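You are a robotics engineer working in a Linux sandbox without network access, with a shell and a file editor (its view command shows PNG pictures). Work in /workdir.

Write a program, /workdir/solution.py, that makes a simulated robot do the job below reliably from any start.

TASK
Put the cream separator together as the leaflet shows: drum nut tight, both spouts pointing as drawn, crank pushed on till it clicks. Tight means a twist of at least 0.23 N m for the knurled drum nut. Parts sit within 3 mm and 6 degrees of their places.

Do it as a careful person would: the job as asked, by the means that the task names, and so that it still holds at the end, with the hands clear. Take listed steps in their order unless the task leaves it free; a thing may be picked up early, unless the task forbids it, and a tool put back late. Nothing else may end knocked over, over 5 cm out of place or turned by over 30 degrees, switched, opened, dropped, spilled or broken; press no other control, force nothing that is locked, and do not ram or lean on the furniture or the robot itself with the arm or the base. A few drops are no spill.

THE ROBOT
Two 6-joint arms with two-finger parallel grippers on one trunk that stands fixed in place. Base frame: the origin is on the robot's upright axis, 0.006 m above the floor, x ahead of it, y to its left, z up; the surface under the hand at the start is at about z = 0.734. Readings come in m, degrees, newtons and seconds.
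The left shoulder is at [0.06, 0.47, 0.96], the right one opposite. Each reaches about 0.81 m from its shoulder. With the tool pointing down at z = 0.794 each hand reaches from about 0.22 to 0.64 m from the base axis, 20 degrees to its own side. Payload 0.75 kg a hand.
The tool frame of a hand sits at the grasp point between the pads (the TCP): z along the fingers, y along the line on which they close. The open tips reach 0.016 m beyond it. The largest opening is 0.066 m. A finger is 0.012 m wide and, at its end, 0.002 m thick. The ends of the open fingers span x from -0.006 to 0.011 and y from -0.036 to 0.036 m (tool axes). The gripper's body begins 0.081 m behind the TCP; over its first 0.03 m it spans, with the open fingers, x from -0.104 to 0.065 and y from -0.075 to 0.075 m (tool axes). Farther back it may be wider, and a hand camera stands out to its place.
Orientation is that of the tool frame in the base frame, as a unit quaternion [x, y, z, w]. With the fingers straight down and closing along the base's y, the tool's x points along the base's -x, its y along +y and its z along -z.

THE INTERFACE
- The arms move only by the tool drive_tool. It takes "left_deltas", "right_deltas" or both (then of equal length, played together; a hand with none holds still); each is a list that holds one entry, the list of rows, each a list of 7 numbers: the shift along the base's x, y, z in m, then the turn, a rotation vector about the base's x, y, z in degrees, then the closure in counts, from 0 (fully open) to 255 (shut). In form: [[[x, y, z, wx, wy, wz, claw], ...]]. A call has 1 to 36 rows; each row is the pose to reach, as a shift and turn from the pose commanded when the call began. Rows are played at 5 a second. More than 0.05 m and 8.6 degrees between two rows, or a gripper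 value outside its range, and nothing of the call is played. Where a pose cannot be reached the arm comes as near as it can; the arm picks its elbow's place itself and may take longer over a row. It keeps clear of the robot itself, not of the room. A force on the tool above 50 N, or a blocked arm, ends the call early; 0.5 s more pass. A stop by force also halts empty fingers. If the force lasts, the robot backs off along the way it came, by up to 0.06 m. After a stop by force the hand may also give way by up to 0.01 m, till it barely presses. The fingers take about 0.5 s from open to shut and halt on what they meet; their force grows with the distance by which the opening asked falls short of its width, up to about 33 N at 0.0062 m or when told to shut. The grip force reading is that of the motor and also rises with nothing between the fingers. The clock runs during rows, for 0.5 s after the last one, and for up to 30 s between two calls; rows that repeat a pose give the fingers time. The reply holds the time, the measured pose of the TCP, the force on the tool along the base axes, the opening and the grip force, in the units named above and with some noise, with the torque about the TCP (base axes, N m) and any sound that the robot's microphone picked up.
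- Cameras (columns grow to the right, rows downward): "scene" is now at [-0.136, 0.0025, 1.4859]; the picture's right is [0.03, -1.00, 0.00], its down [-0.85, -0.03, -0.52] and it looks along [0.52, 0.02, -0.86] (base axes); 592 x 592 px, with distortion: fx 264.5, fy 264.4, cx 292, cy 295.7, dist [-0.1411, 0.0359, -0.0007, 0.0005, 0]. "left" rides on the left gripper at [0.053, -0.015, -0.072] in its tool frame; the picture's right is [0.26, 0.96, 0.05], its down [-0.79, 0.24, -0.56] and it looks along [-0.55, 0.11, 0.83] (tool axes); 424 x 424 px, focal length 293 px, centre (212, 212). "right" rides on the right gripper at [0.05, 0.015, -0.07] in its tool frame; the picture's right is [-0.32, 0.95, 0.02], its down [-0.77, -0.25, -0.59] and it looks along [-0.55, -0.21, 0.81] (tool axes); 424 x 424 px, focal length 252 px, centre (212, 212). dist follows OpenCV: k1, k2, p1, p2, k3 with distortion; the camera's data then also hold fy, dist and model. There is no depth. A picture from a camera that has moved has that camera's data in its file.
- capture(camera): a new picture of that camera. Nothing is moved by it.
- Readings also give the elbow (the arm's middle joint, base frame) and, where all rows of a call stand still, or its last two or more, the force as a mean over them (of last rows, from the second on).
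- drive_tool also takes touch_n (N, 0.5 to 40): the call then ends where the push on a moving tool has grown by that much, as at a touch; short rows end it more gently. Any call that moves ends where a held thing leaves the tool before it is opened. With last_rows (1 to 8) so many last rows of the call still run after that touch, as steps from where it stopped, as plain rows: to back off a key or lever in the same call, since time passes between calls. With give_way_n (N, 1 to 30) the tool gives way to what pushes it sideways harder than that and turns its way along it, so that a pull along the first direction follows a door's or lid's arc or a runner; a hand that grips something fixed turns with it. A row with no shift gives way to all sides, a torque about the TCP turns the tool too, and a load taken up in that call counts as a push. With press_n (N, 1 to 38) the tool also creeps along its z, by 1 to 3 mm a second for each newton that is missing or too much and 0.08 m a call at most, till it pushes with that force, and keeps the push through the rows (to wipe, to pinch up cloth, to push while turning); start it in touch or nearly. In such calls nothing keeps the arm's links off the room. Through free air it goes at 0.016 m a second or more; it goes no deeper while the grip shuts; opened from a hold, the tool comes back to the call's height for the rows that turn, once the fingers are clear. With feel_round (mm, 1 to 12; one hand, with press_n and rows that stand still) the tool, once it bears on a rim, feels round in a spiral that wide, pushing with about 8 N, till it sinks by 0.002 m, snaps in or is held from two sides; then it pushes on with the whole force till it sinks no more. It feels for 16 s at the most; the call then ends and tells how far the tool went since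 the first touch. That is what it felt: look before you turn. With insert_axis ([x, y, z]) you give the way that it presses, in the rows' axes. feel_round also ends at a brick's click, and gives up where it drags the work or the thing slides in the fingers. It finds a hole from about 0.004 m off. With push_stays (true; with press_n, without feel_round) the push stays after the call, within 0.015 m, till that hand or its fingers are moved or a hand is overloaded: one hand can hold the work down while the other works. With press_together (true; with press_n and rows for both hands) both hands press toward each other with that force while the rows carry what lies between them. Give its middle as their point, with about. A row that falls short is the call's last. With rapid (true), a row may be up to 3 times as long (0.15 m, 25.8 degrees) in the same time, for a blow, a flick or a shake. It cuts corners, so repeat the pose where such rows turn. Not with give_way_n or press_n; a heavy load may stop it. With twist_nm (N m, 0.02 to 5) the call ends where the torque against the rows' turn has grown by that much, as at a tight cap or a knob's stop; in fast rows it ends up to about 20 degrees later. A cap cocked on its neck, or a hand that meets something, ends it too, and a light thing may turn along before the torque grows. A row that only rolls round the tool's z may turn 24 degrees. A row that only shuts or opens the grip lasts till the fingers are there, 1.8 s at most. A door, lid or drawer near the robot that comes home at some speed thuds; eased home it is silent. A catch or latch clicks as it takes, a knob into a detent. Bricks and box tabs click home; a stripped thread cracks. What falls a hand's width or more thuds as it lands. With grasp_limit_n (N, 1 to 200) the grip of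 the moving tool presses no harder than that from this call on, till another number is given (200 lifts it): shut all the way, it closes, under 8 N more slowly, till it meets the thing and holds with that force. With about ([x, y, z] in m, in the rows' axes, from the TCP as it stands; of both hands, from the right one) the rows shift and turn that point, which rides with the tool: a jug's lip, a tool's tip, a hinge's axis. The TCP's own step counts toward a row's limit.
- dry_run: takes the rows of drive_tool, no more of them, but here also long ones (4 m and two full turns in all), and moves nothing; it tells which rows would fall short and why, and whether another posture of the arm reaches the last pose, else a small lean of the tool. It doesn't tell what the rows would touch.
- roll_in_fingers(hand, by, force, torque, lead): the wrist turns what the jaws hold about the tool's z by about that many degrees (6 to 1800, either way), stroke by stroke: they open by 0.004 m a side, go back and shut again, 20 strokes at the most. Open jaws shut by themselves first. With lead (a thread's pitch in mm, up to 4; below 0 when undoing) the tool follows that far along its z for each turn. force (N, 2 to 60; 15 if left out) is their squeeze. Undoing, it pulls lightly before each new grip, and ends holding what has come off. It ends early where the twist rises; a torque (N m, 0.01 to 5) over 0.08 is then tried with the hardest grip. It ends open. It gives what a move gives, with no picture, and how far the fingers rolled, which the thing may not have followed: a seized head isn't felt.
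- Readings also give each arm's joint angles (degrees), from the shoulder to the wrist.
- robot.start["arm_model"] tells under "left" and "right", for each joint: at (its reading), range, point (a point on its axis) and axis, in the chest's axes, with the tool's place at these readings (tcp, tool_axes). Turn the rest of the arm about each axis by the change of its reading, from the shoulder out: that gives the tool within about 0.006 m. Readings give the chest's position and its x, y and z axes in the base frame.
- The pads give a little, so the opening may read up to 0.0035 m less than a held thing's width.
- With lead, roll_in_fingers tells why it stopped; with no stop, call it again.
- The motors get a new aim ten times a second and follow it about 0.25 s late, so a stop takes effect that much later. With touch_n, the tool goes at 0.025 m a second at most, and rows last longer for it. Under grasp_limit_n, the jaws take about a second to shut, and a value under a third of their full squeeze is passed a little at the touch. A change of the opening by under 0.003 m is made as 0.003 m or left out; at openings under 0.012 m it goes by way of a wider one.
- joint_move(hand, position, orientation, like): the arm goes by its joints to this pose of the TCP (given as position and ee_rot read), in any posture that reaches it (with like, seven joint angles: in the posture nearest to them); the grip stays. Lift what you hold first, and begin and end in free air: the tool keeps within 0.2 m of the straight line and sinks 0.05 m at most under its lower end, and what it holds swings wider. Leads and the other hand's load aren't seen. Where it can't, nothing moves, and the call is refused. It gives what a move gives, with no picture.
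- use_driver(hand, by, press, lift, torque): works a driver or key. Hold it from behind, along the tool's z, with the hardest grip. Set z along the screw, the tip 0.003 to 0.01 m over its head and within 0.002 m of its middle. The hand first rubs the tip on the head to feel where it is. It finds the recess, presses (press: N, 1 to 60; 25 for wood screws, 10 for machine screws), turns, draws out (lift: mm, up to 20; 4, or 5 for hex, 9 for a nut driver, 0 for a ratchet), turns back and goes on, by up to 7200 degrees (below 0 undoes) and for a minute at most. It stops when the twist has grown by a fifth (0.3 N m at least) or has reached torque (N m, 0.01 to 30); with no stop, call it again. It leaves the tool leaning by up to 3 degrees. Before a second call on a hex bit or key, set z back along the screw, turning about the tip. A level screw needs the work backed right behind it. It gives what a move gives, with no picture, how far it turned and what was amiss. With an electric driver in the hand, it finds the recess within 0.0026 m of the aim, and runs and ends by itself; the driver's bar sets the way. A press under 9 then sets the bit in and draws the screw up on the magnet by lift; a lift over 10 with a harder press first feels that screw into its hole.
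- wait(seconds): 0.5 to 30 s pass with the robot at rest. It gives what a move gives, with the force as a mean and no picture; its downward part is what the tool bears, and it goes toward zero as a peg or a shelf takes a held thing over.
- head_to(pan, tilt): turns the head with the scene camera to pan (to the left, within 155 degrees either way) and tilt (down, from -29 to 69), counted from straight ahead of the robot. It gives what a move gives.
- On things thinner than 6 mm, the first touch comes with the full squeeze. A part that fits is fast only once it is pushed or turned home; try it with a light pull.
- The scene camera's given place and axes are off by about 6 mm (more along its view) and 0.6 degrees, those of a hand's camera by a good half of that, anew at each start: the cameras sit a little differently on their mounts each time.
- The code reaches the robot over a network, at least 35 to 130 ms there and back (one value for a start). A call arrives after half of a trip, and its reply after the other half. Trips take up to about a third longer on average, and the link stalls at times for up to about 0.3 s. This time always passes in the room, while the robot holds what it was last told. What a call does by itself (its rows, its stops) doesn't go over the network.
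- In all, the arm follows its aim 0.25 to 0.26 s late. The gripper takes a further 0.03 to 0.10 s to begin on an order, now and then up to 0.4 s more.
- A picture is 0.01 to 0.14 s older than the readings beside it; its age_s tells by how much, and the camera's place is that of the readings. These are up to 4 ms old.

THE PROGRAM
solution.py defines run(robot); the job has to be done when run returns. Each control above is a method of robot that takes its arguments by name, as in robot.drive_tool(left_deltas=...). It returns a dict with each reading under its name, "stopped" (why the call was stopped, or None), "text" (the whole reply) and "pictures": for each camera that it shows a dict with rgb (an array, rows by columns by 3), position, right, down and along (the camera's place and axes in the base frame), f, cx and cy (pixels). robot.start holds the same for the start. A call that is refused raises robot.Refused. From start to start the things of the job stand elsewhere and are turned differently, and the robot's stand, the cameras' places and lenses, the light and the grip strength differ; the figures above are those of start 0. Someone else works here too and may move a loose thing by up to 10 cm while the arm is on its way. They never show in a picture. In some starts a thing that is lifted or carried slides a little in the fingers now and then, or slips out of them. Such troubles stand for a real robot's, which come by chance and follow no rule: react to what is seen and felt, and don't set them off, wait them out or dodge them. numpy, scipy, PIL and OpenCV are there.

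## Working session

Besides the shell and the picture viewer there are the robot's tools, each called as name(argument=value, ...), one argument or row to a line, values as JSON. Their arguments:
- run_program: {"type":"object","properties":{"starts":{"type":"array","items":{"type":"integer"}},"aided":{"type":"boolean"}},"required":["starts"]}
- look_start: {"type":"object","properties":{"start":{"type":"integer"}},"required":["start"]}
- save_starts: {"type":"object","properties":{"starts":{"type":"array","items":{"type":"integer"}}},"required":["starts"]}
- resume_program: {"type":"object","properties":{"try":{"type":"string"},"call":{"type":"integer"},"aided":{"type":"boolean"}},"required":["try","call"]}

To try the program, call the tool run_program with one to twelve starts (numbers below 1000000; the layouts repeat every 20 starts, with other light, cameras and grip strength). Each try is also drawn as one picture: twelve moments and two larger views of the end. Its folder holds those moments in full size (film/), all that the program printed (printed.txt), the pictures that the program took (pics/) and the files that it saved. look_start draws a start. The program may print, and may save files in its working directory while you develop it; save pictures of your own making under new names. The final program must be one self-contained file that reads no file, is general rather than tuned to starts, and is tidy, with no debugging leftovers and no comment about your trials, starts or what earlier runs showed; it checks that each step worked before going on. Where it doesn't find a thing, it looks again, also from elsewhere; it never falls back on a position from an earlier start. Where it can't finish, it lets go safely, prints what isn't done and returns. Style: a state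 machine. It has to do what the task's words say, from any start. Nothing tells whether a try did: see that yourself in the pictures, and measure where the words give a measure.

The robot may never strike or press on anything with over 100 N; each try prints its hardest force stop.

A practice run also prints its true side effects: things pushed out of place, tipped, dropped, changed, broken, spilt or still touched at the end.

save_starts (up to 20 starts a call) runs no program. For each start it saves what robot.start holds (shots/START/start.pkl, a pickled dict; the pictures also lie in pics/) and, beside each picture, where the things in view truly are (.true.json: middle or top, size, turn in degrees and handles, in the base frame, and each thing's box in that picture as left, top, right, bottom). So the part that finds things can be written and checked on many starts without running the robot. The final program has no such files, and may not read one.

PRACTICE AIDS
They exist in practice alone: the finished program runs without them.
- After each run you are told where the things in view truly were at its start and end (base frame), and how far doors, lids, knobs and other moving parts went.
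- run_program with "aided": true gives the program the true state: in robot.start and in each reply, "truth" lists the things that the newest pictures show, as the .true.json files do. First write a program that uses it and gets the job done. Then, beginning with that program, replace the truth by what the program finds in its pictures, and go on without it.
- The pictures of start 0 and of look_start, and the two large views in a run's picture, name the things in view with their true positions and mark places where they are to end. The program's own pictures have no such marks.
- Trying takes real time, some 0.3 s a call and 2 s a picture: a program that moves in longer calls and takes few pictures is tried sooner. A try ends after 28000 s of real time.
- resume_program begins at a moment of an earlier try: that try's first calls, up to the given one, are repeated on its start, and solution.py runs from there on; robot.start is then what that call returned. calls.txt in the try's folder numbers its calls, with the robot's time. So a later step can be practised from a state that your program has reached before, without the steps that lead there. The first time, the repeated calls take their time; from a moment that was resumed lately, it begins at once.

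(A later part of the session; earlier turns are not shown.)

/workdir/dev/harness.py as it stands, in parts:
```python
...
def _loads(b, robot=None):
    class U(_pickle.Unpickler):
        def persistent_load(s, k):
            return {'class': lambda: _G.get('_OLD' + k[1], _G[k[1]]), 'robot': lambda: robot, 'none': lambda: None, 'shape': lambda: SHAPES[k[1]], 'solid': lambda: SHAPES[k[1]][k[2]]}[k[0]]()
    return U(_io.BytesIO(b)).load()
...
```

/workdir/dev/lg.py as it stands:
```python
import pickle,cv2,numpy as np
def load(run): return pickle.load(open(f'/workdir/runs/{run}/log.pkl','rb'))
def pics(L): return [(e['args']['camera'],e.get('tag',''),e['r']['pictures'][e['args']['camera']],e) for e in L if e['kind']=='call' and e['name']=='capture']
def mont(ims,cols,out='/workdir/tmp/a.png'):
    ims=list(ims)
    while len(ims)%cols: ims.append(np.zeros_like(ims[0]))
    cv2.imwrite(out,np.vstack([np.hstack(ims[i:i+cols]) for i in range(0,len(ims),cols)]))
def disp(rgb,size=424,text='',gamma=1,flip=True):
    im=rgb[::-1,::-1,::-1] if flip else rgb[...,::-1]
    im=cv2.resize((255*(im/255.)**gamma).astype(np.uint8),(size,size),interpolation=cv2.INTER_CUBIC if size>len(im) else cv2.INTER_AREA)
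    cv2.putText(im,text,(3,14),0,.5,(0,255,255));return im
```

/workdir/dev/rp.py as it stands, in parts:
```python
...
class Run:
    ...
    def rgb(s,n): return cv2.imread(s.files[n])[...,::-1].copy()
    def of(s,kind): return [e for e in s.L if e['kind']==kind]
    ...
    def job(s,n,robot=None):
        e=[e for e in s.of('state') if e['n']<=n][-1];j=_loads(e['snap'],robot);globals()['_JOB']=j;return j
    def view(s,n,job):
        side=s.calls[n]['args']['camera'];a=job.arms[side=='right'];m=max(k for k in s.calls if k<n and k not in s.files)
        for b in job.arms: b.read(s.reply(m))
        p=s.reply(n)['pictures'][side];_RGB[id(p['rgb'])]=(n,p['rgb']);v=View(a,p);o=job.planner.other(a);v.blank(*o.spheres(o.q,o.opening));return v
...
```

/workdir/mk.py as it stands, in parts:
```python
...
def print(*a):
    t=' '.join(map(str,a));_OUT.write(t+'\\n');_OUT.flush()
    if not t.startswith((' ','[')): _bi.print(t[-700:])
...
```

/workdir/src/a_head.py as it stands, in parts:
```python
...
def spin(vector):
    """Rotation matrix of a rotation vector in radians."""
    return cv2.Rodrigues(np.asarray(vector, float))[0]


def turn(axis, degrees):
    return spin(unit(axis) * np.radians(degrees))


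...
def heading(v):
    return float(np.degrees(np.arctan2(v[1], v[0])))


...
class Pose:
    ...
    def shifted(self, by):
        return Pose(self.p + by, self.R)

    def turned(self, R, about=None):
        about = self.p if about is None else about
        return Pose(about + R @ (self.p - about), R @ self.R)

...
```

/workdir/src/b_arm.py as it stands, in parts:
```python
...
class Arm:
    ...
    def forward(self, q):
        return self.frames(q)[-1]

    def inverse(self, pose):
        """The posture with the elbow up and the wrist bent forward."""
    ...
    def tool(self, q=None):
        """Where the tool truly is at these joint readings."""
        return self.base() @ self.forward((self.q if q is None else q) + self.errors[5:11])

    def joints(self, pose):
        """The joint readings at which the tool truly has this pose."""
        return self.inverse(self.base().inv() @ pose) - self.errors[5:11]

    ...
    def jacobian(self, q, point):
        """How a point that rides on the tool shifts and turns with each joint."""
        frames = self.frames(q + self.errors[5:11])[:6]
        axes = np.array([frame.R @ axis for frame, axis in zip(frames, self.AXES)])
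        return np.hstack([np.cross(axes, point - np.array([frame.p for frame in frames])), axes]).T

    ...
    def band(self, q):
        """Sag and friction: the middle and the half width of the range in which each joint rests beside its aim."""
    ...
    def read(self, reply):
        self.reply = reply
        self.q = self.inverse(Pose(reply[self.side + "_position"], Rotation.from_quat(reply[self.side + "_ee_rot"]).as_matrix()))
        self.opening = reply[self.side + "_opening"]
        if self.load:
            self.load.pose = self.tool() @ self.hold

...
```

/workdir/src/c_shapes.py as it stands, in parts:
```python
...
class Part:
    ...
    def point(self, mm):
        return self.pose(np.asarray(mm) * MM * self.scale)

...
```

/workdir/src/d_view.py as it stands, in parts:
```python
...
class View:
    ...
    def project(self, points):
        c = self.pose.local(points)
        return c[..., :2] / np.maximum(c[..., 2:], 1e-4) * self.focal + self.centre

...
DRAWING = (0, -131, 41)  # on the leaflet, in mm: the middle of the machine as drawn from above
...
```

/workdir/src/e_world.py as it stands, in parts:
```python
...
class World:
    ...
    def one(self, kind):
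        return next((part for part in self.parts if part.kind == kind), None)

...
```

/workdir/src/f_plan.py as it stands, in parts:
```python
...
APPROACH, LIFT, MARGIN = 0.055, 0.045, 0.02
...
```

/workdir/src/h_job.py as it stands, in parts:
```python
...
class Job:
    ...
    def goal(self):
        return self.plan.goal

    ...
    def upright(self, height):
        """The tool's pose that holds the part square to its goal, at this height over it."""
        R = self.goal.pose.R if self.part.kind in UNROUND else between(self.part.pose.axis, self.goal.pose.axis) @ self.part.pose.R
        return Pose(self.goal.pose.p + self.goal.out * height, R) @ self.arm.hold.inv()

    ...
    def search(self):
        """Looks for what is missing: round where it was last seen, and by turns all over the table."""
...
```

View /workdir/tmp/a.png

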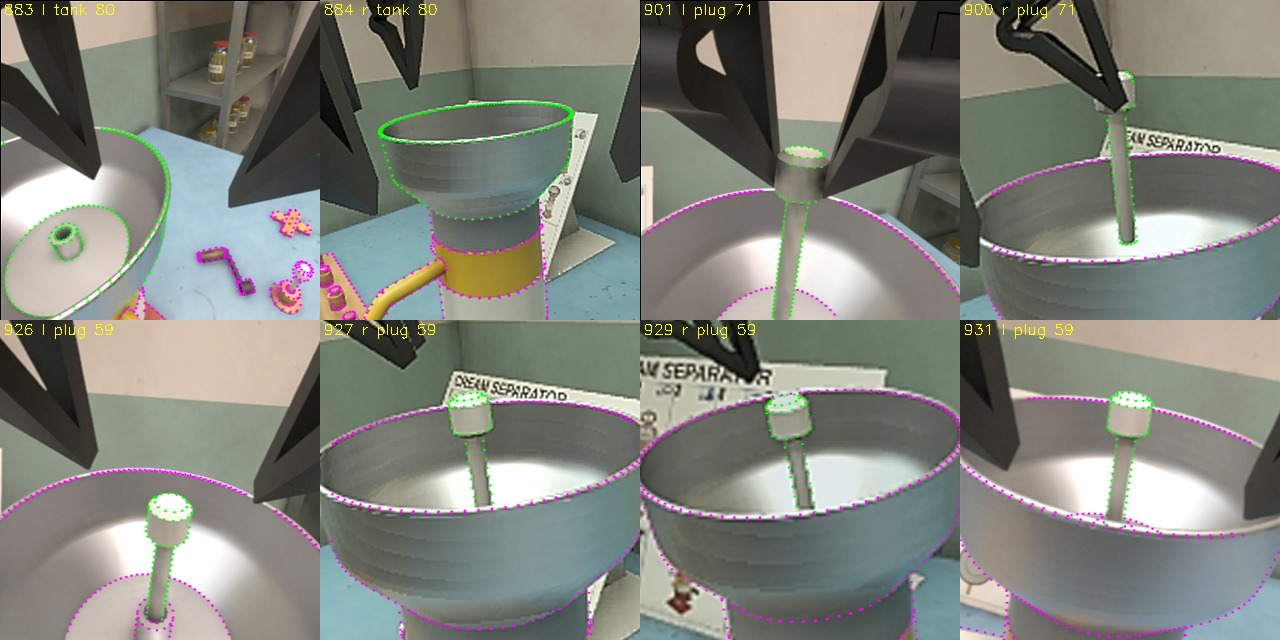

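```bash
cd /workdir; grep -n -A3 '"tank"\|"plug"' src/c_shapes.py | head -40 | cut -c1-240; python - <<'E'
import re,glob
for f in sorted(glob.glob('/workdir/runs/02[89]_start*/out.txt')):
    L=open(f).read().split('\n');on=False;out=[]
    for l in L:
        if re.match(r'\[\d+\] LOWER 18',l): on=True;out.append('|L')
        elif re.match(r'\[\d+\] (RELEASE|LIFT|RECOVER)',l): on=False
        elif on and '] miss' in l:
            v=[float(x) for x in re.search(r'miss \[(.*?)\]',l).group(1).split()]
            if v[2]>2.7: out.append('m%.0f'%v[2])
        elif on and '] press' in l:
            l=l.replace('np.int64(','');F=re.search(r"force': (\d+)",l).group(1);v=[float(x) for x in re.search(r'array\(\[(.*?)\]',l).group(1).split(',')]
            out.append('%s:%.0f(%.0f)'%(F,v[2],(v[0]**2+v[1]**2)**.5))
        if 'track plug' in l and 'VERIFY' in prev: out.append('V'+l.split('moved')[1].split('on body')[0].replace('  ',' '))
        prev=l
    if out: print(f[-11:-8],' '.join(out))
E
```

```text
147:    "tank": [Lathe([(7.2, 0), (56, 0), (56, 7), (61.7, 7), (93.9, 44.2), (100, 93), (98.1, 93), (91, 45), (58.1, 9.1),
148-                    (12, 9.1), (12, 34.7), (7.3, 34.7)], (0, 2, 3, 4, 7))],
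149:    "plug": [Lathe([(0, 0), (5.5, 0), (5.5, 88.2), (12.1, 88.2), (12.1, 105.2), (9, 108.3), (0, 108.3)])],
150-    "crank": [Lathe([(0, 20), (6, 20), (6, 0), (11.8, 0), (11.8, 22.9), (0, 22.9)], (1,), axis=-Y),
151-              Box((10, -21.6, -6.3), (84.7, -14.6, 6.3)),
152-              Lathe([(0, 22), (8.8, 22), (11.8, 30.4), (11.8, 75.1), (7.9, 82.1), (0, 82.1)], (2, 3), (78.5, 0, 0), -Y)],
--
165:RESTS_AT = {"ring": 11, "disc": 24.3, "plug": 6, "crank": 11.8}  # mm over the table, as laid out
166:LIES = {"ring": [Pose()], "disc": [Pose(Z * 11.2 * MM), Pose()], "plug": [Pose(), Pose(Z * 5.5 * MM, turn(Y, 85.7))]}  # off their holders
167-SPOUTS = ("milk spout", "cream spout")
168-UNROUND = (*SPOUTS, "crank")
169-FOOTPRINT = {kind: solids[0].corner[:, 0].max() / MM for kind, solids in SHAPES.items()
170:             if isinstance(solids[0], Lathe) and kind not in ("peg", "plug")}
171-# The parts that are not grey: logarithms of red over green and of blue over green.
172-HUES = {"ring": (0.7, -0.27), "carrier": (-0.4, 0.25), "top disc": (0.05, -0.65), "nut": (0.05, -0.55),
173-        "cream spout": (0.2, -0.9), "float": (0.75, -0.25), "stand": (0.2, -0.4)}
100 |L m4 m5 m5 5:297(2) 9:297(4) 13:297(4) 17:297(4) 21:297(5) 25:297(5) 29:297(5) 33:293(6) 33:290(7) 33:285(7) 33:284(7) 33:282(7) 33:282(7) 37:280(7) 37:280(7) V [-0. -0.1 1.7] [-2.5 -2.8 -0. ]  |L 5:287(2) 5:284(1) 5:282(1) 5:282(1) 9:282(1) 13:282(2) 17:282(1) 21:281(1) 25:282(2) 29:281(2) 33:281(2) 37:281(2) 41:280(4) V [-0.1 0.6 0.1] [-0.3 -1.2 -0. ] 
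115 |L
117 |L m4 m4 m7 m7 |L m3 m5 m6 5:298(2) 9:298(2) 13:298(2) 17:298(3) 21:298(3) 25:298(2) 29:295(4) 29:292(5) 29:290(5) 29:288(4) 29:286(5) 29:282(5) 29:278(4) V [-0.7 -0.5 0.6] [ 0.7 -1.4 -0. ] 
118 |L m4 m4 m4 m4 5:299(2) 9:299(2) 13:298(2) 17:298(0) 21:298(5) 25:298(4) 29:291(7) 29:286(7) 29:281(7) 29:280(6) V [ 0.3 -0.7 0.5] [-1.8 -1.9 -0. ] 
204 |L m3 m3 m3 5:297(2) 9:297(2) 13:297(2) 17:297(1) 21:296(1) 21:296(1) 25:295(1) 25:284(5) 25:282(7) 25:282(4) 29:278(4) V [0. 2.5 1. ] [ 1.6 -0.6 0. ]  |L 5:287(3) 5:286(2) 5:285(1) 9:284(1) 9:284(1) 13:284(1) 17:284(0) 21:284(0) 25:284(2) 29:283(2) 33:282(2) 37:282(2) 41:282(2) |L 5:286(3) 5:284(2) 5:283(1) 5:282(1) 5:282(1) 9:282(1) 13:282(1) 17:282(1) 21:282(1) 25:282(1) 29:281(1) 33:281(1) 37:281(3) 41:276(5) V [-1.  1.8 -0.2] [ 1.5 -1.4 -0. ] 
207 |L m3 m5 5:286(2) 5:280(2) V [-1.4 1.5 0.1] [-0.1 0.6 -0. ] 
210 |L m5 m4 5:298(0) 9:297(0) 13:297(0) 17:294(1) 17:289(1) 17:281(1) 17:281(3) 21:278(3) V [-0. -0.2 -1. ] [-0.2 -0.8 0. ] 
211 |L m7 m4 m4 5:298(3) 9:297(2) 9:294(1) 9:291(1) 9:289(1) 9:288(1) 9:286(1) 9:286(1) 13:280(2) V [ 0. -0.4 0.2] [-0.1 -0.1 -0. ] 
212 |L m3 m5 m4 5:298(1) 9:296(1) 9:292(1) 9:290(2) 9:284(2) 9:281(2) 9:281(2) 13:279(2) V [-0. -2.1 -0.2] [-0.6 -0.6 -0. ] 
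213 |L m6 m5 5:298(0) 9:298(1) 13:290(2) 13:286(3) 13:285(3) 17:279(2) V [ 1.3 -1.1 -0.6] [-0.8 -0.7 0. ] 
214 |L m5 m5 5:299(2) 9:299(0) 13:299(1) 17:299(0) 21:299(0) 25:299(1) 29:299(1) 33:298(4) 37:290(8) 37:277(7) V [ 1.6 -1.7 3.7] [-1.9 -2.7 -0. ]  |L 5:290(1) 5:290(1) 9:289(0) 13:289(0) 17:289(1) 21:289(1) 25:289(1) 29:289(1) 33:286(3) 33:283(4) 33:281(3) 33:279(3) V [-3.3 1.1 5. ] [-0.6 -0. -0. ]  |L 5:286(3) 5:285(1) 9:285(1) 13:285(1) 17:285(1) 21:285(2) 25:285(1) 29:284(2) 33:282(3) 33:279(4) V [-3.5 0.6 4.9] [-0.2 0.8 0. ]  |L 5:285(0) 5:285(0) 9:285(2) 13:285(1) 17:285(1) 21:285(1) 25:282(1) 25:279(1) V [-2.3 1.2 4.4] [ 0.1 -0. -0. ] 
215 |L m6 m3 m3 m3 5:297(1) 9:297(1) 13:297(0) 17:297(0) 21:298(0) 25:297(0) 29:297(1) 33:295(2) 33:285(7) 33:278(6) V [ 2. -0.9 -0.9] [-1.9 -2.4 -0. ] 
216 |L m4 m4 m3 5:297(1) 9:297(1) 13:297(1) 17:297(1) 21:296(2) 25:293(3) 25:287(5) 25:277(6) V [ 2.5 -0.3 -0.7] [-1.2 -2.  0. ]  |L 5:285(2) 5:283(2) 5:283(1) 9:279(0) V [ 1.4 0.3 -0.6] [-0.1 -0.3 0. ] 
219 |L m3 m4 m4 m4 5:298(0) 9:297(1) 13:298(1) 17:298(2) 21:295(3) 21:284(4) 21:283(6) 21:281(2) 21:278(2) V [ 0.5 -0.8 -1.1] [-0.7 0.5 0. ] 
```

```bash
cd /workdir/dev; cat t34.py; cat harness.py | head -90; python t34.py 029:214 902 921 l
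```

```text
from rp import *
R=Run(sys.argv[1]);n0=int(sys.argv[2]);j=R.job(n0);a=j.arms[sys.argv[4]=='r'];s=[e for e in R.of('state') if e['n']<=n0][-1]['n']
np.set_printoptions(precision=2)
for n in range(s+1,int(sys.argv[3])):
    e=R.calls[n];k=a.side+'_deltas';q0,a0=a.q,a.aim
    if e['name']=='joint_move' and e['args']['hand']==a.side: a.aim=a.inverse(Pose(e['args']['position'],Rotation.from_quat(e['args']['orientation']).as_matrix()))
    elif k in e['args']:
        r=e['args'][k][0][-1];a.aim=a.inverse(a.forward(a.aim).turned(spin(np.radians(r[3:6]))).shifted(r[:3]))
    else: continue
    a.read(e['r'])
    if e['r']['stopped']: a.aim=a.q-a.band(a.q)[:,0]
    tau=np.r_[e['r'][a.side+'_force'],e['r'][a.side+'_ft_torque']]@a.jacobian(a.q,a.tool().p)
    if n>=n0: print(n,'S' if e['r']['stopped'] else ' ','daim',np.degrees(a.aim-a0)[:3],'dq',np.degrees(a.q-q0)[:3],'lag',np.degrees(a.q-a.aim)[:3],'tau',tau[:3].round(1))


# ---- development harness
import pickle as _pickle, traceback as _tb, time as _time, io as _io, base64 as _b64, zlib as _zlib
_LOG = []; _G = globals(); _SPY = [None]; _RGB = {}; _RESUME = None; _UNTIL = None; _TRUTH = {}
np.set_printoptions(linewidth=200, suppress=True, precision=1)
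class _Halt(BaseException): pass
def _dumps(o):
    ids = {id(s): ('solid', k, i) for k, v in SHAPES.items() for i, s in enumerate(v)}
    ids.update({id(v): ('shape', k) for k, v in SHAPES.items()})
    class P(_pickle.Pickler):
        def persistent_id(s, x):
            if isinstance(x, type) and _G.get(x.__name__) is x: return ('class', x.__name__)
            if x is _SPY[0]: return ('robot',)
            if isinstance(x, View): return ('none',)
            return ids.get(id(x))
    f = _io.BytesIO(); P(f).dump(o); return f.getvalue()
def _loads(b, robot=None):
    class U(_pickle.Unpickler):
        def persistent_load(s, k):
            return {'class': lambda: _G.get('_OLD' + k[1], _G[k[1]]), 'robot': lambda: robot, 'none': lambda: None, 'shape': lambda: SHAPES[k[1]], 'solid': lambda: SHAPES[k[1]][k[2]]}[k[0]]()
    return U(_io.BytesIO(b)).load()
def note(kind, **k):
    n = _SPY[0].n if _SPY[0] else 0
    if kind == 'state':
        job = k.pop('job'); k['done'] = job.done; k['snap'] = _dumps(job); _G['_JOB'] = job
        print('[%d] %s %d %s  cpu %.0f' % (n, k['state'].upper(), job.done, (STEPS + ['-'])[job.done], _time.process_time()))
        if _UNTIL and _UNTIL(job, k['state']): _LOG.append(dict(kind=kind, n=n, **k)); raise _Halt()
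    elif kind == 'track':
        p = k.pop('part'); g = k.pop('guess'); w = _JOB.world
        k['views'] = [dict(n=_RGB.get(id(v.rgb), (0,))[0], side=v.arm.side, p=v.pose.p, R=v.pose.R, f=v.focal, c=v.centre, free=np.packbits(v.free)) for v in k['views']]
        k['part'] = (p.kind, p.pose.p, p.pose.R); k['parts'] = [(o.kind, o.pose.p, o.pose.R, o.place) for o in w.parts if o is not p]; k['scale'] = w.scale
        print('   track', p.kind, [v['n'] for v in k['views']], 'merit', ' '.join('%d' % (m * 100) for m in k['merits']), 'moved', (p.pose.p - g.p) * 1e3, np.degrees(rotvec(p.pose.R @ g.R.T)), 'on body', w.one('body').local(p.pose.p) * 1e3 if p.place != 'table' else '')
    elif kind == 'miss':
        a = k.pop('arm'); g = k.pop('goal'); F = turn(Z, heading(g.p - a.shoulder))
        k['miss'] = (a.tool().p - g.p) @ F * 1e3
        print('   [%d] miss' % n, k['miss'], '%.1fdeg' % a.tool().angle(g), 'open %.1f' % (a.opening * 1e3), 'F', np.array(a.reply.get(a.side + '_mean force', a.reply[a.side + '_force'])) @ F, 'T', np.array(a.reply[a.side + '_ft_torque']).tolist())
    elif kind == 'plan':
        p = k.pop('plan')
        if p.arm: print('   plan %.2f' % p.cost, p.arm.side, 'lean %.0f' % (angle(p.hold.axis, -Z) * np.sign(-p.hold.R[2, 0] + 1e-6)), 'q', np.round(np.degrees(p.arm.joints(_JOB.part.pose @ p.hold))), np.round(np.degrees(p.arm.joints(p.goal.pose @ p.hold))))
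        else: print('   no plan')
    elif kind == 'find': print('   find', k['what'], ' '.join('%d' % (m * 100) for m, p in k['tried'][:10 if k['what'] == 'disc' else 3]), k['tried'][0][1].tolist() if k['tried'] else '')
    elif kind not in ('call', 'start'): print('   [%d]' % n, kind, k)
    _LOG.append(dict(kind=kind, n=n, **k))
def _slim(r):
    r = dict(r); r['pictures'] = {c: {a: b for a, b in p.items() if a != 'rgb'} for c, p in r.get('pictures', {}).items()}; return r
class _Spy:
    def __init__(s, r): s._r = r; s.start = r.start; s.Refused = r.Refused; s.n = 0
    def __getattr__(s, name):
        def call(**k):
            s.n += 1
            r = getattr(s._r, name)(**k)
            if name == 'capture':
                for p in r['pictures'].values(): _RGB[id(p['rgb'])] = (s.n, p['rgb'])
            note(kind='call', name=name, args=k, r=_slim(r))
            extra = [l for l in r['text'].split('\n') if l and not l.startswith(('time_s', 'left', 'right', 'chest', 'head', 'stops so', 'stopped in'))]
            if extra and name != 'capture': print('   [%d] >>' % s.n, ' | '.join(extra)[:400])
            return r
        return call
_run = run
def run(robot):
    _LOG.clear(); spy = _SPY[0] = _Spy(robot); note(kind='start', r=_slim(robot.start)); t = _time.time()
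    try:
        if _RESUME:
            spy.n = _RESUME[0]; job = _loads(_zlib.decompress(_b64.b64decode(_RESUME[2])), spy); _G['_JOB'] = job
            if '_patch' in _G: _patch(job)
            job.run(getattr(job, _RESUME[1]))
        else: _run(spy)
    except _Halt: pass
    except Exception: print(_tb.format_exc())
    _pickle.dump(_LOG, open('log.pkl', 'wb')); print('wall', round(_time.time() - t), 'cpu', round(_time.process_time()), 'calls', spy.n)
902   daim [-0.01  0.34  1.5 ] dq [-0.02  0.6   0.12] lag [-0.01  0.39 -0.28] tau [ 0.2 -2.6 -2.4]
903   daim [ 0.06 -2.68  2.44] dq [ 0.04 -0.57  2.47] lag [-0.03  2.5  -0.24] tau [ 0.3 -0.8 -5.3]
904   daim [ 0.09 -0.28  1.32] dq [-0.   -0.28  1.4 ] lag [-0.13  2.5  -0.16] tau [ 0.3 -0.8 -5.2]
905   daim [ 0.1  -0.19  0.97] dq [ 0.05 -0.23  0.91] lag [-0.17  2.46 -0.22] tau [-0.2 -0.9 -5.5]
906   daim [ 0.06 -0.17  1.3 ] dq [ 0.06 -0.27  1.47] lag [-0.18  2.37 -0.06] tau [-0.7  0.4 -2.6]
907   daim [-0.21 -0.1   1.1 ] dq [ 0.04 -0.26  1.1 ] lag [ 0.08  2.21 -0.06] tau [ 0.4 -0.9 -5.4]
908   daim [-0.09  0.03  0.94] dq [-0.01 -0.4   0.73] lag [ 0.16  1.77 -0.28] tau [ 0.5 -2.1 -5.5]
909   daim [-0.07 -0.4   0.88] dq [-0.08 -0.3   0.62] lag [ 0.16  1.88 -0.54] tau [ 1.  -3.  -6.1]
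910   daim [ 0.06  2.97 -2.57] dq [-0.09  1.06 -1.8 ] lag [ 0.01 -0.03  0.23] tau [-1.  -0.5  3.6]
911   daim [ 0.18 -1.86  1.56] dq [-0.02 -0.45  0.61] lag [-0.19  1.39 -0.72] tau [-0.2 -3.6 -6.9]
912   daim [0.04 2.42 0.18] dq [ 0.02  0.01 -0.01] lag [-0.21 -1.02 -0.91] tau [  0.3 -11.  -11. ]
913   daim [-0.    0.28  0.36] dq [ 0.1  -0.16  0.32] lag [-0.11 -1.45 -0.94] tau [-0.8 -9.  -7.1]
914   daim [-0.14  0.27 -0.96] dq [0. 0. 0.] lag [ 0.03 -1.73  0.01] tau [-0.7 -7.5 -4.4]
915   daim [-0.09  0.28  0.28] dq [-0.07  0.06 -0.15] lag [ 0.05 -1.94 -0.42] tau [ 0.8 -9.3 -6.6]
916   daim [-0.02  0.27  0.3 ] dq [ 0.   -0.03  0.07] lag [ 0.08 -2.24 -0.66] tau [  0.2 -11.4  -9.3]
917   daim [0.   0.27 0.3 ] dq [ 0.03  0.01 -0.14] lag [ 0.11 -2.5  -1.1 ] tau [  0.2 -10.7  -5.8]
918   daim [0.   0.25 1.64] dq [-0.01 -0.01  1.24] lag [ 0.1  -2.76 -1.5 ] tau [  0.3 -16.3 -15.3]
919   daim [-0.   -0.26  1.93] dq [0.03 0.02 2.17] lag [ 0.13 -2.47 -1.26] tau [  0.4 -17.1 -17. ]
920   daim [ 0.02 -4.88 -0.32] dq [-0.06 -0.43  1.14] lag [0.05 1.98 0.21] tau [ 1.1 -0.  -3.2]
```

```bash
cd /workdir/dev; cat > t35.py <<'E'
"""joint data of the first plug press: t35.py RUN:START.."""
from rp import *
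np.set_printoptions(precision=1,floatmode='fixed',sign=' ')
def data(name,done=18):
    R=Run(name);S=R.of('state');i=next(i for i,e in enumerate(S) if e['state']=='press' and e['done']==done);n0,n1=S[i]['n'],S[i+1]['n']
    j=_loads(S[i]['snap']) if 0 else R.job(n0);a=j.arm;out=[]
    for n in range(n0+1,n1+1):
        e=R.calls[n];k=a.side+'_deltas';q0,a0=a.q,a.aim
        r=e['args'][k][0][-1];a.aim=a.inverse(a.forward(a.aim).turned(spin(np.radians(r[3:6]))).shifted(r[:3]));a.read(e['r'])
        tau=np.r_[e['r'][a.side+'_force'],e['r'][a.side+'_ft_torque']]@a.jacobian(a.q,a.tool().p)
        up=j.upright(j.height);lever=j.goal.out@a.jacobian(a.q,a.load.pose.p)[:3];F=turn(Z,heading(up.p-a.shoulder))
        out.append(dict(n=n,h=j.height*1e3,dq=np.degrees(a.q-q0),lag=np.degrees(a.q-a.aim-a.band(a.q)[:,0]),err=np.degrees(a.q-a.joints(up)),tau=tau,lever=lever,off=(a.tool().p-up.p)@F*1e3,dir=np.degrees(a.joints(j.upright(j.height-.01))-a.joints(up)),half=np.degrees(a.band(a.q)[:,1])))
    return out
if __name__=='__main__':
  for name in sys.argv[1:]:
    D=data(name);s=[1,2,4];print(name,'lever',D[0]['lever'][s]*100,'dir',D[0]['dir'][s],'half',D[0]['half'][s])
    for d in D: print(d['n'],'%5.1f'%d['h'],'dq',d['dq'][s],'lag',d['lag'][s],'err',d['err'][s],'tau',d['tau'][s],'off',d['off'][:2])
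E
python t35.py 029:214 029:215 029:216 029:211 029:204 029:213
```

```text
029:214 lever [-53.4 -41.3 -11.8] dir [-0.3  2.4 -2.1] half [ 1.1  0.6  0.1]
910  18.8 dq [ 1.1 -1.8  1.5] lag [-1.2 -0.3 -0.1] err [ 0.2 -0.1 -0.2] tau [-0.5  3.6  3.1] off [ 1.2 -0.1]
911  18.9 dq [-0.4  0.6 -0.2] lag [ 0.2 -1.3 -0.3] err [-0.3  0.5 -0.4] tau [-3.6 -6.9 -4.3] off [-0.8 -0.2]
912  18.9 dq [ 0.0 -0.0  0.0] lag [-2.2 -1.5 -0.6] err [-0.3  0.5 -0.4] tau [-11.0 -11.0  -4.2] off [-0.8 -0.1]
913  18.8 dq [-0.2  0.3 -0.4] lag [-2.6 -1.5 -1.1] err [-0.4  0.8 -0.7] tau [-9.0 -7.1 -2.4] off [-0.8  0.2]
914  18.8 dq [ 0.0  0.0  0.0] lag [-2.9 -0.6 -1.5] err [-0.4  0.8 -0.7] tau [-7.5 -4.4 -0.8] off [-0.8  0.2]
915  18.7 dq [ 0.1 -0.2  0.3] lag [-3.1 -1.0 -1.4] err [-0.4  0.6 -0.4] tau [-9.3 -6.6 -1.9] off [-1.1  0.3]
916  18.6 dq [-0.0  0.1 -0.0] lag [-3.4 -1.2 -1.6] err [-0.4  0.6 -0.4] tau [-11.4  -9.3  -3.0] off [-1.3  0.4]
917  18.1 dq [ 0.0 -0.1  0.7] lag [-3.7 -1.7 -1.1] err [-0.4  0.4  0.4] tau [-10.7  -5.8  -0.6] off [-2.9  0.0]
918   9.8 dq [-0.0  1.2 -0.3] lag [-3.9 -2.1 -1.3] err [-0.1 -0.3  1.8] tau [-16.3 -15.3  -5.4] off [-4.8  0.6]
919  -2.2 dq [ 0.0  2.2 -1.9] lag [-3.6 -1.8 -1.4] err [ 0.2 -0.9  2.4] tau [-17.1 -17.0  -6.4] off [-4.3  0.4]
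920  -2.0 dq [-0.4  1.1 -2.2] lag [ 0.8 -0.4  0.2] err [-0.3  0.3  0.1] tau [-0.0 -3.2 -2.2] off [-1.6 -0.4]
029:215 lever [-60.1 -45.8 -16.0] dir [-0.2  2.2 -2.0] half [ 0.9  0.6  0.1]
912  16.7 dq [ 0.7 -1.3  1.2] lag [-1.4  0.2 -0.6] err [-0.2  0.4 -0.5] tau [-1.3  2.5  2.2] off [ 0.0 -0.4]
913  16.8 dq [-0.2  0.3 -0.3] lag [-1.9 -0.5 -1.2] err [-0.3  0.7 -0.9] tau [-5.2 -2.3 -0.5] off [-0.3 -0.2]
914  16.7 dq [ 0.1 -0.2  0.3] lag [-2.1 -0.4 -1.2] err [-0.2  0.5 -0.5] tau [-4.6 -1.0  0.4] off [-0.3 -0.2]
915  16.6 dq [-0.0  0.0 -0.0] lag [-2.4 -0.7 -1.5] err [-0.2  0.5 -0.5] tau [-8.3 -6.4 -2.5] off [-0.3 -0.2]
916  17.0 dq [-0.1  0.1 -0.1] lag [-2.8 -0.9 -1.8] err [-0.3  0.7 -0.7] tau [-10.8  -9.7  -4.3] off [-0.5 -0.2]
917  16.7 dq [ 0.0 -0.1  0.2] lag [-3.1 -1.2 -2.0] err [-0.3  0.6 -0.5] tau [-12.4 -10.7  -4.6] off [-0.8 -0.1]
918  16.6 dq [-0.0  0.1 -0.0] lag [-3.5 -1.5 -2.3] err [-0.3  0.6 -0.5] tau [-14.7 -14.2  -6.6] off [-0.9 -0.1]
919  14.4 dq [ 0.0  0.2  0.2] lag [-3.8 -1.6 -2.4] err [-0.3  0.3  0.1] tau [-15.8 -15.4  -7.1] off [-1.6  0.1]
920   4.8 dq [ 0.0  1.1  0.1] lag [-3.7 -2.1 -1.6] err [-0.1 -0.6  2.1] tau [-16.2 -15.5  -6.7] off [-3.9 -0.0]
921  -1.2 dq [-0.2  1.6 -1.6] lag [-3.7 -2.6 -1.3] err [-0.2 -0.3  1.6] tau [-19.4 -18.6  -7.6] off [-3.9  0.5]
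922  -1.2 dq [-0.0  0.6 -1.9] lag [-1.2 -0.2 -0.1] err [-0.2  0.4 -0.2] tau [-4.3 -2.7 -0.4] off [-0.9 -0.3]
029:216 lever [-59.1 -45.9 -16.1] dir [-0.3  2.3 -2.0] half [ 1.0  0.3  0.3]
888  17.3 dq [ 0.6 -1.3  1.7] lag [-1.7  0.2 -0.7] err [-0.4  0.7 -0.5] tau [-0.9  2.5  1.9] off [-1.4  0.2]
889  17.3 dq [ 0.0  0.0  0.0] lag [-2.0 -0.1 -0.9] err [-0.4  0.7 -0.5] tau [-5.7 -4.9 -1.8] off [-1.4  0.2]
890  17.2 dq [ 0.0  0.0 -0.0] lag [-2.3 -0.4 -1.3] err [-0.4  0.7 -0.5] tau [-7.7 -6.9 -3.0] off [-1.3  0.1]
891  17.1 dq [-0.0  0.1 -0.1] lag [-2.7 -0.7 -1.6] err [-0.4  0.8 -0.6] tau [-10.4 -10.3  -4.6] off [-1.4 -0.0]
892  16.7 dq [-0.1  0.1  0.1] lag [-3.1 -0.9 -1.9] err [-0.5  0.8 -0.4] tau [-9.7 -8.8 -4.0] off [-1.9  0.1]
893  13.9 dq [ 0.1  0.1  0.3] lag [-3.3 -1.2 -1.8] err [-0.3  0.3  0.4] tau [-11.9 -11.4  -5.0] off [-2.5 -0.0]
894   7.2 dq [-0.0  1.0 -0.4] lag [-3.2 -1.4 -1.1] err [-0.2 -0.2  1.4] tau [-12.2 -11.4  -4.6] off [-3.3 -0.3]
895  -2.2 dq [ 0.0  1.6 -1.2] lag [-3.0 -1.3 -0.9] err [-0.0 -0.7  2.0] tau [-13.6 -13.3  -5.4] off [-3.4 -0.5]
896  -2.0 dq [-0.1  1.0 -2.6] lag [-1.1  0.0 -0.4] err [-0.1  0.4 -0.7] tau [-5.7 -6.4 -2.6] off [ 0.4 -0.2]
029:211 lever [-55.8 -45.0 -15.2] dir [-0.2  2.2 -2.0] half [ 1.2  0.6  0.3]
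856  18.3 dq [ 0.7 -1.4  1.7] lag [-1.8  0.2 -0.1] err [-0.3  0.4  0.2] tau [-1.2  2.5  2.1] off [-2.2 -0.3]
857  16.9 dq [ 0.0  0.2 -0.2] lag [-2.1 -1.0  0.0] err [-0.3  0.3  0.2] tau [-7.4 -6.7 -2.2] off [-1.8 -0.2]
858  14.8 dq [ 0.1  0.3 -0.5] lag [-1.9 -1.2 -0.2] err [-0.1  0.1  0.1] tau [-7.8 -6.8 -2.2] off [-0.7 -0.2]
859  11.0 dq [-0.0  0.7 -0.5] lag [-1.9 -1.0 -0.3] err [-0.0 -0.1  0.3] tau [-6.3 -6.5 -2.6] off [-0.7 -0.3]
860   9.4 dq [-0.0  0.3 -0.3] lag [-1.3 -1.5  0.2] err [-0.0 -0.1  0.4] tau [-7.0 -8.2 -3.6] off [-0.6 -0.3]
861   8.3 dq [-0.2  0.7 -0.7] lag [-0.7 -1.1 -0.3] err [-0.2  0.3 -0.1] tau [-5.5 -8.2 -4.0] off [-1.0 -0.4]
862   6.5 dq [ 0.2  0.1 -0.1] lag [-1.9 -1.3 -0.1] err [-0.1  0.0  0.1] tau [-5.8 -3.9 -1.2] off [-0.5 -0.4]
863   6.0 dq [ 0.0  0.1 -0.1] lag [-1.8 -1.6  0.2] err [-0.0 -0.0  0.1] tau [-7.9 -6.9 -2.3] off [-0.4 -0.4]
864   0.1 dq [ 0.1  0.6 -0.2] lag [-1.9 -1.4 -0.2] err [ 0.2 -0.6  1.1] tau [-7.4 -7.6 -3.0] off [-0.8 -0.3]
865  -0.3 dq [-0.2  0.7 -1.0] lag [ 1.1 -0.5  0.4] err [-0.1  0.0  0.2] tau [-0.5 -4.6 -2.8] off [-0.6 -0.6]
029:204 lever [-59.2 -43.5 -14.0] dir [-0.5  2.6 -2.2] half [ 1.1  0.5  0.3]
909  16.8 dq [ 0.3 -0.8  1.2] lag [-2.0  0.7 -0.8] err [-0.6  1.0 -0.5] tau [-3.0  1.0  1.9] off [-2.0  0.3]
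910  16.7 dq [ 0.0  0.0 -0.0] lag [-2.3  0.3 -1.0] err [-0.6  1.0 -0.5] tau [-4.8 -1.4  0.5] off [-2.0  0.0]
911  16.7 dq [ 0.2 -0.4  0.4] lag [-2.3 -0.5 -0.8] err [-0.4  0.5 -0.1] tau [-5.7 -1.4  0.8] off [-1.6  0.0]
912  16.6 dq [ 0.1  0.1 -0.5] lag [-2.6 -0.9 -0.9] err [-0.3  0.6 -0.6] tau [-12.8 -11.5  -4.5] off [-0.1  0.0]
913  15.5 dq [-0.1  0.3  0.1] lag [-3.0 -0.8 -1.7] err [-0.3  0.6 -0.2] tau [-11.9 -10.1  -4.3] off [-1.3  0.2]
914  15.4 dq [-0.0  0.1 -0.0] lag [-3.0 -1.0 -0.8] err [-0.4  0.6 -0.3] tau [-10.3  -6.6  -1.7] off [-1.3  0.1]
915  14.5 dq [ 0.0  0.1 -0.1] lag [-3.2 -1.2 -1.1] err [-0.3  0.4 -0.2] tau [-12.3  -8.7  -2.9] off [-1.1  0.2]
916   4.6 dq [ 0.1  1.3 -0.2] lag [-3.1 -1.2 -1.2] err [ 0.2 -0.9  1.7] tau [-14.2 -12.6  -5.0] off [-2.4  0.3]
917   2.4 dq [-1.3  2.7 -1.9] lag [-1.8 -1.0 -0.9] err [-1.0  1.3  0.3] tau [-10.7 -11.4  -5.2] off [-6.0  0.1]
918   1.9 dq [ 0.2 -0.1 -0.5] lag [-3.7 -0.6 -0.9] err [-0.8  1.1 -0.1] tau [-11.7  -6.4  -0.5] off [-3.9  0.0]
919  -1.1 dq [ 0.2  0.1 -0.1] lag [-3.8 -0.9 -1.2] err [-0.5  0.5  0.5] tau [-10.8  -5.0  -0.3] off [-3.3 -0.0]
920  -0.7 dq [ 0.4 -0.4 -0.8] lag [-1.1  0.6 -0.0] err [-0.0  0.2 -0.4] tau [-2.0  1.3  2.1] off [ 0.6  0.1]
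029:213 lever [-54.4 -43.8 -14.6] dir [-0.5  2.6 -2.1] half [ 1.1  0.5  0.2]
880  19.4 dq [ 0.4 -0.7  0.8] lag [-1.9  0.5 -0.9] err [-0.5  0.8 -0.7] tau [-0.4  3.0  2.4] off [-1.1  0.0]
881  19.3 dq [ 0.2 -0.4  0.5] lag [-1.9 -0.3 -0.6] err [-0.2  0.4 -0.2] tau [-4.2 -2.3 -0.3] off [-0.8  0.1]
882  11.2 dq [ 0.1  1.0 -0.4] lag [-2.0 -0.6 -0.8] err [ 0.3 -0.7  1.1] tau [-7.0 -6.7 -2.6] off [-0.7  0.1]
883   6.4 dq [-0.5  1.7 -1.3] lag [ 0.1 -1.0 -0.3] err [-0.0 -0.3  0.9] tau [-3.5 -7.3 -4.4] off [-1.8  0.5]
884   5.9 dq [-0.7  1.2 -1.2] lag [-0.4 -1.0 -0.5] err [-0.6  0.9 -0.2] tau [-5.3 -8.6 -4.8] off [-3.0  0.1]
885  -0.6 dq [ 0.7  0.0 -0.1] lag [-2.2 -0.4 -0.7] err [ 0.3 -0.7  1.1] tau [-5.7 -3.3 -0.2] off [-0.6 -0.2]
886  -0.2 dq [-0.2  0.4 -0.8] lag [ 1.2 -0.8  0.5] err [ 0.1 -0.2  0.2] tau [-0.0 -3.7 -2.7] off [ 0.2 -0.2]
```

```bash
cd /workdir; grep -H bearings runs/02[789]_start*/out.txt | sed 's/runs.//; s/.out.txt.*bearings//; s/array//g' | cut -c1-100; python - <<'E'
import sys;sys.path.insert(0,'/workdir/dev')
from rp import *
for s in (211,213,216,219,207,210,215,212,214,204):
    R=Run('029:%d'%s);j=R.job(500);print(s,'body yaw %.1f scale %.3f'%(heading(j.world.one('body').pose.R[:,0]),j.world.scale),(j.world.one('body').pose.p*1e3).round(1))
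E
```

```text
027_start1 {'a': ([ 88.7, 178.5]), 'b': ([ 90.6, 179.1])}
027_start2 {'a': ([ 88.5, 178.6]), 'b': ([ 89.3, 180. ])}
027_start3 {'a': ([ 89.1, 179.6]), 'b': ([ 89.6, 179.4])}
027_start4 {'a': ([ 88.3, 179.2]), 'b': ([ 88.5, 178.6])}
027_start6 {'a': ([  90.1, -179. ]), 'b': ([ 88.6, 179.3])}
027_start8 {'a': ([ 88.9, 179.7]), 'b': ([ 88.9, 179.5])}
027_start9 {'a': ([ 88.9, 178.9]), 'b': ([ 89.6, 179.6])}
028_start100 {'a': ([ 89. , 179.4]), 'b': ([ 90.1, 179.3])}
028_start107 {'a': ([ 89.8, 180. ]), 'b': ([  89.5, -179.9])}
028_start110 {'a': ([ 88.3, 179.2]), 'b': ([ 89.2, 178.8])}
028_start111 {'a': ([ 88.9, 179.3]), 'b': ([ 89.4, 179.1])}
028_start113 {'a': ([ 88.7, 178.9]), 'b': ([ 88.8, 179.7])}
028_start115 {'a': ([ 90.1, 179.9]), 'b': ([ 88.4, 178.6])}
028_start116 {'a': ([ 89.3, 179. ]), 'b': ([ 89.4, 179.1])}
028_start117 {'a': ([  6.3, 179.3]), 'b': ([  7. , 179.6])}
028_start118 {'a': ([ 89.1, 179.2]), 'b': ([ 89.7, 179.9])}
028_start119 {'a': ([ 89.1, 179.1]), 'b': ([  89.3, -179.9])}
029_start204 {'a': ([ 89.9, 179.9]), 'b': ([ 90.8, 179.7])}
029_start207 {'a': ([ 89.2, 179.2]), 'b': ([ 88.7, 178.8])}
029_start210 {'a': ([ 88.9, 178.4]), 'b': ([  89.9, -180. ])}
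029_start211 {'a': ([ 88.7, 179.1]), 'b': ([ 89.3, 179.8])}
029_start212 {'a': ([  89.9, -179.9]), 'b': ([ 90.4, 179.6])}
029_start213 {'a': ([ 89.1, 179.8]), 'b': ([ 89.8, 179.9])}
029_start214 {'a': ([ 90., 179.]), 'b': ([ 90.5, 179.9])}
029_start215 {'a': ([ 90.1, 179.9]), 'b': ([ 88.8, 179.9])}
029_start216 {'a': ([ 90.5, 179.8]), 'b': ([  90.2, -179.5])}
029_start219 {'a': ([ 90.2, 179.7]), 'b': ([ 90.2, 179.4])}
211 body yaw 3.1 scale 0.984 [504.9 129.6 745.7]
213 body yaw 0.5 scale 1.050 [491.9 138.8 745.1]
216 body yaw 3.3 scale 0.998 [516.5  93.5 742.6]
219 body yaw -3.6 scale 0.998 [549.2  -7.  749.5]
207 body yaw 7.3 scale 0.947 [473.8 136.2 734.8]
210 body yaw 9.8 scale 1.025 [438.9 115.1 730.7]
215 body yaw -3.2 scale 0.943 [493.5  54.5 747.4]
212 body yaw 1.6 scale 0.990 [499.4  16.4 735.6]
214 body yaw 0.3 scale 0.965 [503.5 176.  736.6]
204 body yaw -13.8 scale 0.953 [515.6 -88.9 745.2]
```

```bash
cd /workdir; grep -B1 -A1 bearings runs/028_start117/out.txt runs/028_start113/out.txt | cut -c1-150; sed -n '/^DRAWING/p;/^def read_drawing/,/^$/p' src/*.py; grep -n -B2 -A32 "^def read_drawing" src/d_view.py | tail -5
```

```text
runs/028_start117/out.txt-   [64] drawing {'merit': np.float32(0.80876064), 'radius': 45, 'stubs': [[-0.23, 0.87], [269.06, 0.47], [96.12, 0.26]]}
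runs/028_start117/out.txt:   [64] bearings {'a': array([  6.3, 179.3]), 'b': array([  7. , 179.6])}
runs/028_start117/out.txt-[64] CHOOSE 0 ring  cpu 42
--
runs/028_start113/out.txt-   [62] drawing {'merit': np.float32(0.80386174), 'radius': 47, 'stubs': [[0.34, 0.87], [269.19, 0.42], [179.07, 0.22]]}
runs/028_start113/out.txt:   [62] bearings {'a': array([ 88.7, 178.9]), 'b': array([ 88.8, 179.7])}
runs/028_start113/out.txt-[62] CHOOSE 0 ring  cpu 41
DRAWING = (0, -131, 41)  # on the leaflet, in mm: the middle of the machine as drawn from above
def read_drawing(view, leaflet):
    """The line of sight to the view from above, and in it each spout's bearing on the body; None if unclear."""
    right, up = np.meshgrid(np.arange(-90, 90, 0.6), np.arange(-90, 90, 0.6))
    points = leaflet.point(np.dstack([0 * up, -right, up]) + DRAWING)
    pixels = view.project(points)
    tones = cv2.GaussianBlur(2 * np.log(sample(view.tones, pixels)), (0, 0), 0.7)
    slope = np.dstack(np.gradient(cv2.GaussianBlur(tones[..., 1], (0, 0), 1.5))[::-1])
    slope *= (view.shows(pixels) / (np.linalg.norm(slope, axis=2) + 0.03))[..., None]
    offsets = np.dstack(np.meshgrid(np.arange(-62, 63.0), np.arange(-62, 63.0)))
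    circles = []
    for radius in range(26, 58):
        kernel = unit(offsets) * np.maximum(0, 1 - abs(np.linalg.norm(offsets, axis=2, keepdims=True) - radius)) / (2 * np.pi * radius)
        score = sum(cv2.filter2D(slope[..., k], -1, kernel[..., k]) for k in (0, 1))
        circles.append((score.max(), radius, *np.unravel_index(score.argmax(), score.shape)))
    merit, radius, row, column = max(circles)
    degrees = np.arange(360.0)
    band = [column, row] + radius * np.linspace(1.08, 1.24, 6)[:, None, None] * np.c_[np.cos(np.radians(degrees)), np.sin(np.radians(degrees))]
    if merit < 0.45 or sample(view.shows(pixels).astype(np.float32), band).min() < 1:
        return None
    shade = sample(tones, band)
    shade = np.median(shade, axis=1, keepdims=True) - shade
    apart = abs(wrap(degrees[:, None] - degrees))
    stubs = []
    for signal in (shade[..., 0], shade[..., 2] - shade[..., 0], shade[..., 0]):  # the crank, the yellow spout, the white one
        signal = signal * np.all([abs(wrap(degrees - at)) > 12 for at, _ in stubs], axis=0)
        strength = (signal @ (apart < 7) / 13).min(0)  # unlike the caption, a stub reaches right up to the circle
        weight = np.maximum(signal.min(0), 0) * (apart[strength.argmax()] < 11) + 1e-9
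        stubs.append((strength.argmax() + wrap(degrees - strength.argmax()) @ weight / weight.sum(), strength.max()))
    note(kind="drawing", merit=merit, radius=radius, stubs=np.round(stubs, 2).tolist())
    (crank, dark), (cream, yellow), (milk, pale) = stubs
    if dark < 0.4 or yellow < 0.12 or pale < 0.08:
        return None
    return unit(points[row, column] - view.pose.p), wrap(np.array([milk, cream]) - crank - 90)

237-    note(kind="drawing", merit=merit, radius=radius, stubs=np.round(stubs, 2).tolist())
238-    (crank, dark), (cream, yellow), (milk, pale) = stubs
239-    if dark < 0.4 or yellow < 0.12 or pale < 0.08:
240-        return None
241-    return unit(points[row, column] - view.pose.p), wrap(np.array([milk, cream]) - crank - 90)
```

```bash
cd /workdir; grep -H drawing runs/028_start117/out.txt runs/029_start21[0-3]/out.txt | cut -c1-150; python - <<'E'
import sys;sys.path.insert(0,'/workdir/dev')
from rp import *
ims=[]
for name in ('028:117','028:113','029:204'):
    R=Run(name)
    for e in R.of('drawing')[:2]:
        j=R.job(e['n']+1);v=R.view(e['n'],j);L=j.leaflet
        right,up=np.meshgrid(np.arange(-310,100,1.0),np.arange(230,-50,-1.0))
        px=v.project(L.point(np.dstack([0*up,-right,up])+DRAWING)).astype(np.float32)
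        im=cv2.remap(R.rgb(e['n']),px[...,0],px[...,1],cv2.INTER_CUBIC)[...,::-1];ims.append(cv2.resize(im,None,fx=1.5,fy=1.5))
cv2.imwrite('/workdir/tmp/a.png',np.vstack([np.hstack(ims[i:i+2]) for i in range(0,len(ims),2)]))
E
```

```text
runs/028_start117/out.txt:   [60] drawing {'merit': np.float32(0.8278924), 'radius': 45, 'stubs': [[359.38, 0.83], [268.94, 0.56], [96.4, 0.29]]}
runs/028_start117/out.txt:   [62] drawing {'merit': np.float32(0.8531109), 'radius': 45, 'stubs': [[0.33, 0.91], [269.12, 0.64], [179.09, 0.26]]}
runs/028_start117/out.txt:   [64] drawing {'merit': np.float32(0.80876064), 'radius': 45, 'stubs': [[-0.23, 0.87], [269.06, 0.47], [96.12, 0.26]]}
runs/029_start210/out.txt:   [60] drawing {'merit': np.float32(0.8549957), 'radius': 47, 'stubs': [[358.75, 0.9], [268.77, 0.58], [178.64, 0.28]]}
runs/029_start210/out.txt:   [62] drawing {'merit': np.float32(0.8539292), 'radius': 49, 'stubs': [[359.36, 0.92], [267.78, 0.6], [178.23, 0.25]]}
runs/029_start211/out.txt:   [60] drawing {'merit': np.float32(0.8102045), 'radius': 45, 'stubs': [[-0.17, 0.79], [269.68, 0.47], [179.12, 0.2]]}
runs/029_start211/out.txt:   [64] drawing {'merit': np.float32(0.82684374), 'radius': 45, 'stubs': [[0.11, 0.86], [269.22, 0.5], [178.85, 0.22]]}
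runs/029_start212/out.txt:   [60] drawing {'merit': np.float32(0.8436214), 'radius': 45, 'stubs': [[0.44, 0.83], [270.0, 0.47], [180.8, 0.29]]}
runs/029_start212/out.txt:   [62] drawing {'merit': np.float32(0.86338526), 'radius': 46, 'stubs': [[0.2, 0.87], [270.26, 0.51], [180.06, 0.27]]}
runs/029_start213/out.txt:   [60] drawing {'merit': np.float32(0.7729986), 'radius': 45, 'stubs': [[0.23, 0.71], [270.15, 0.33], [180.04, 0.21]]}
runs/029_start213/out.txt:   [62] drawing {'merit': np.float32(0.795431), 'radius': 46, 'stubs': [[0.33, 0.76], [270.15, 0.32], [179.4, 0.2]]}
```

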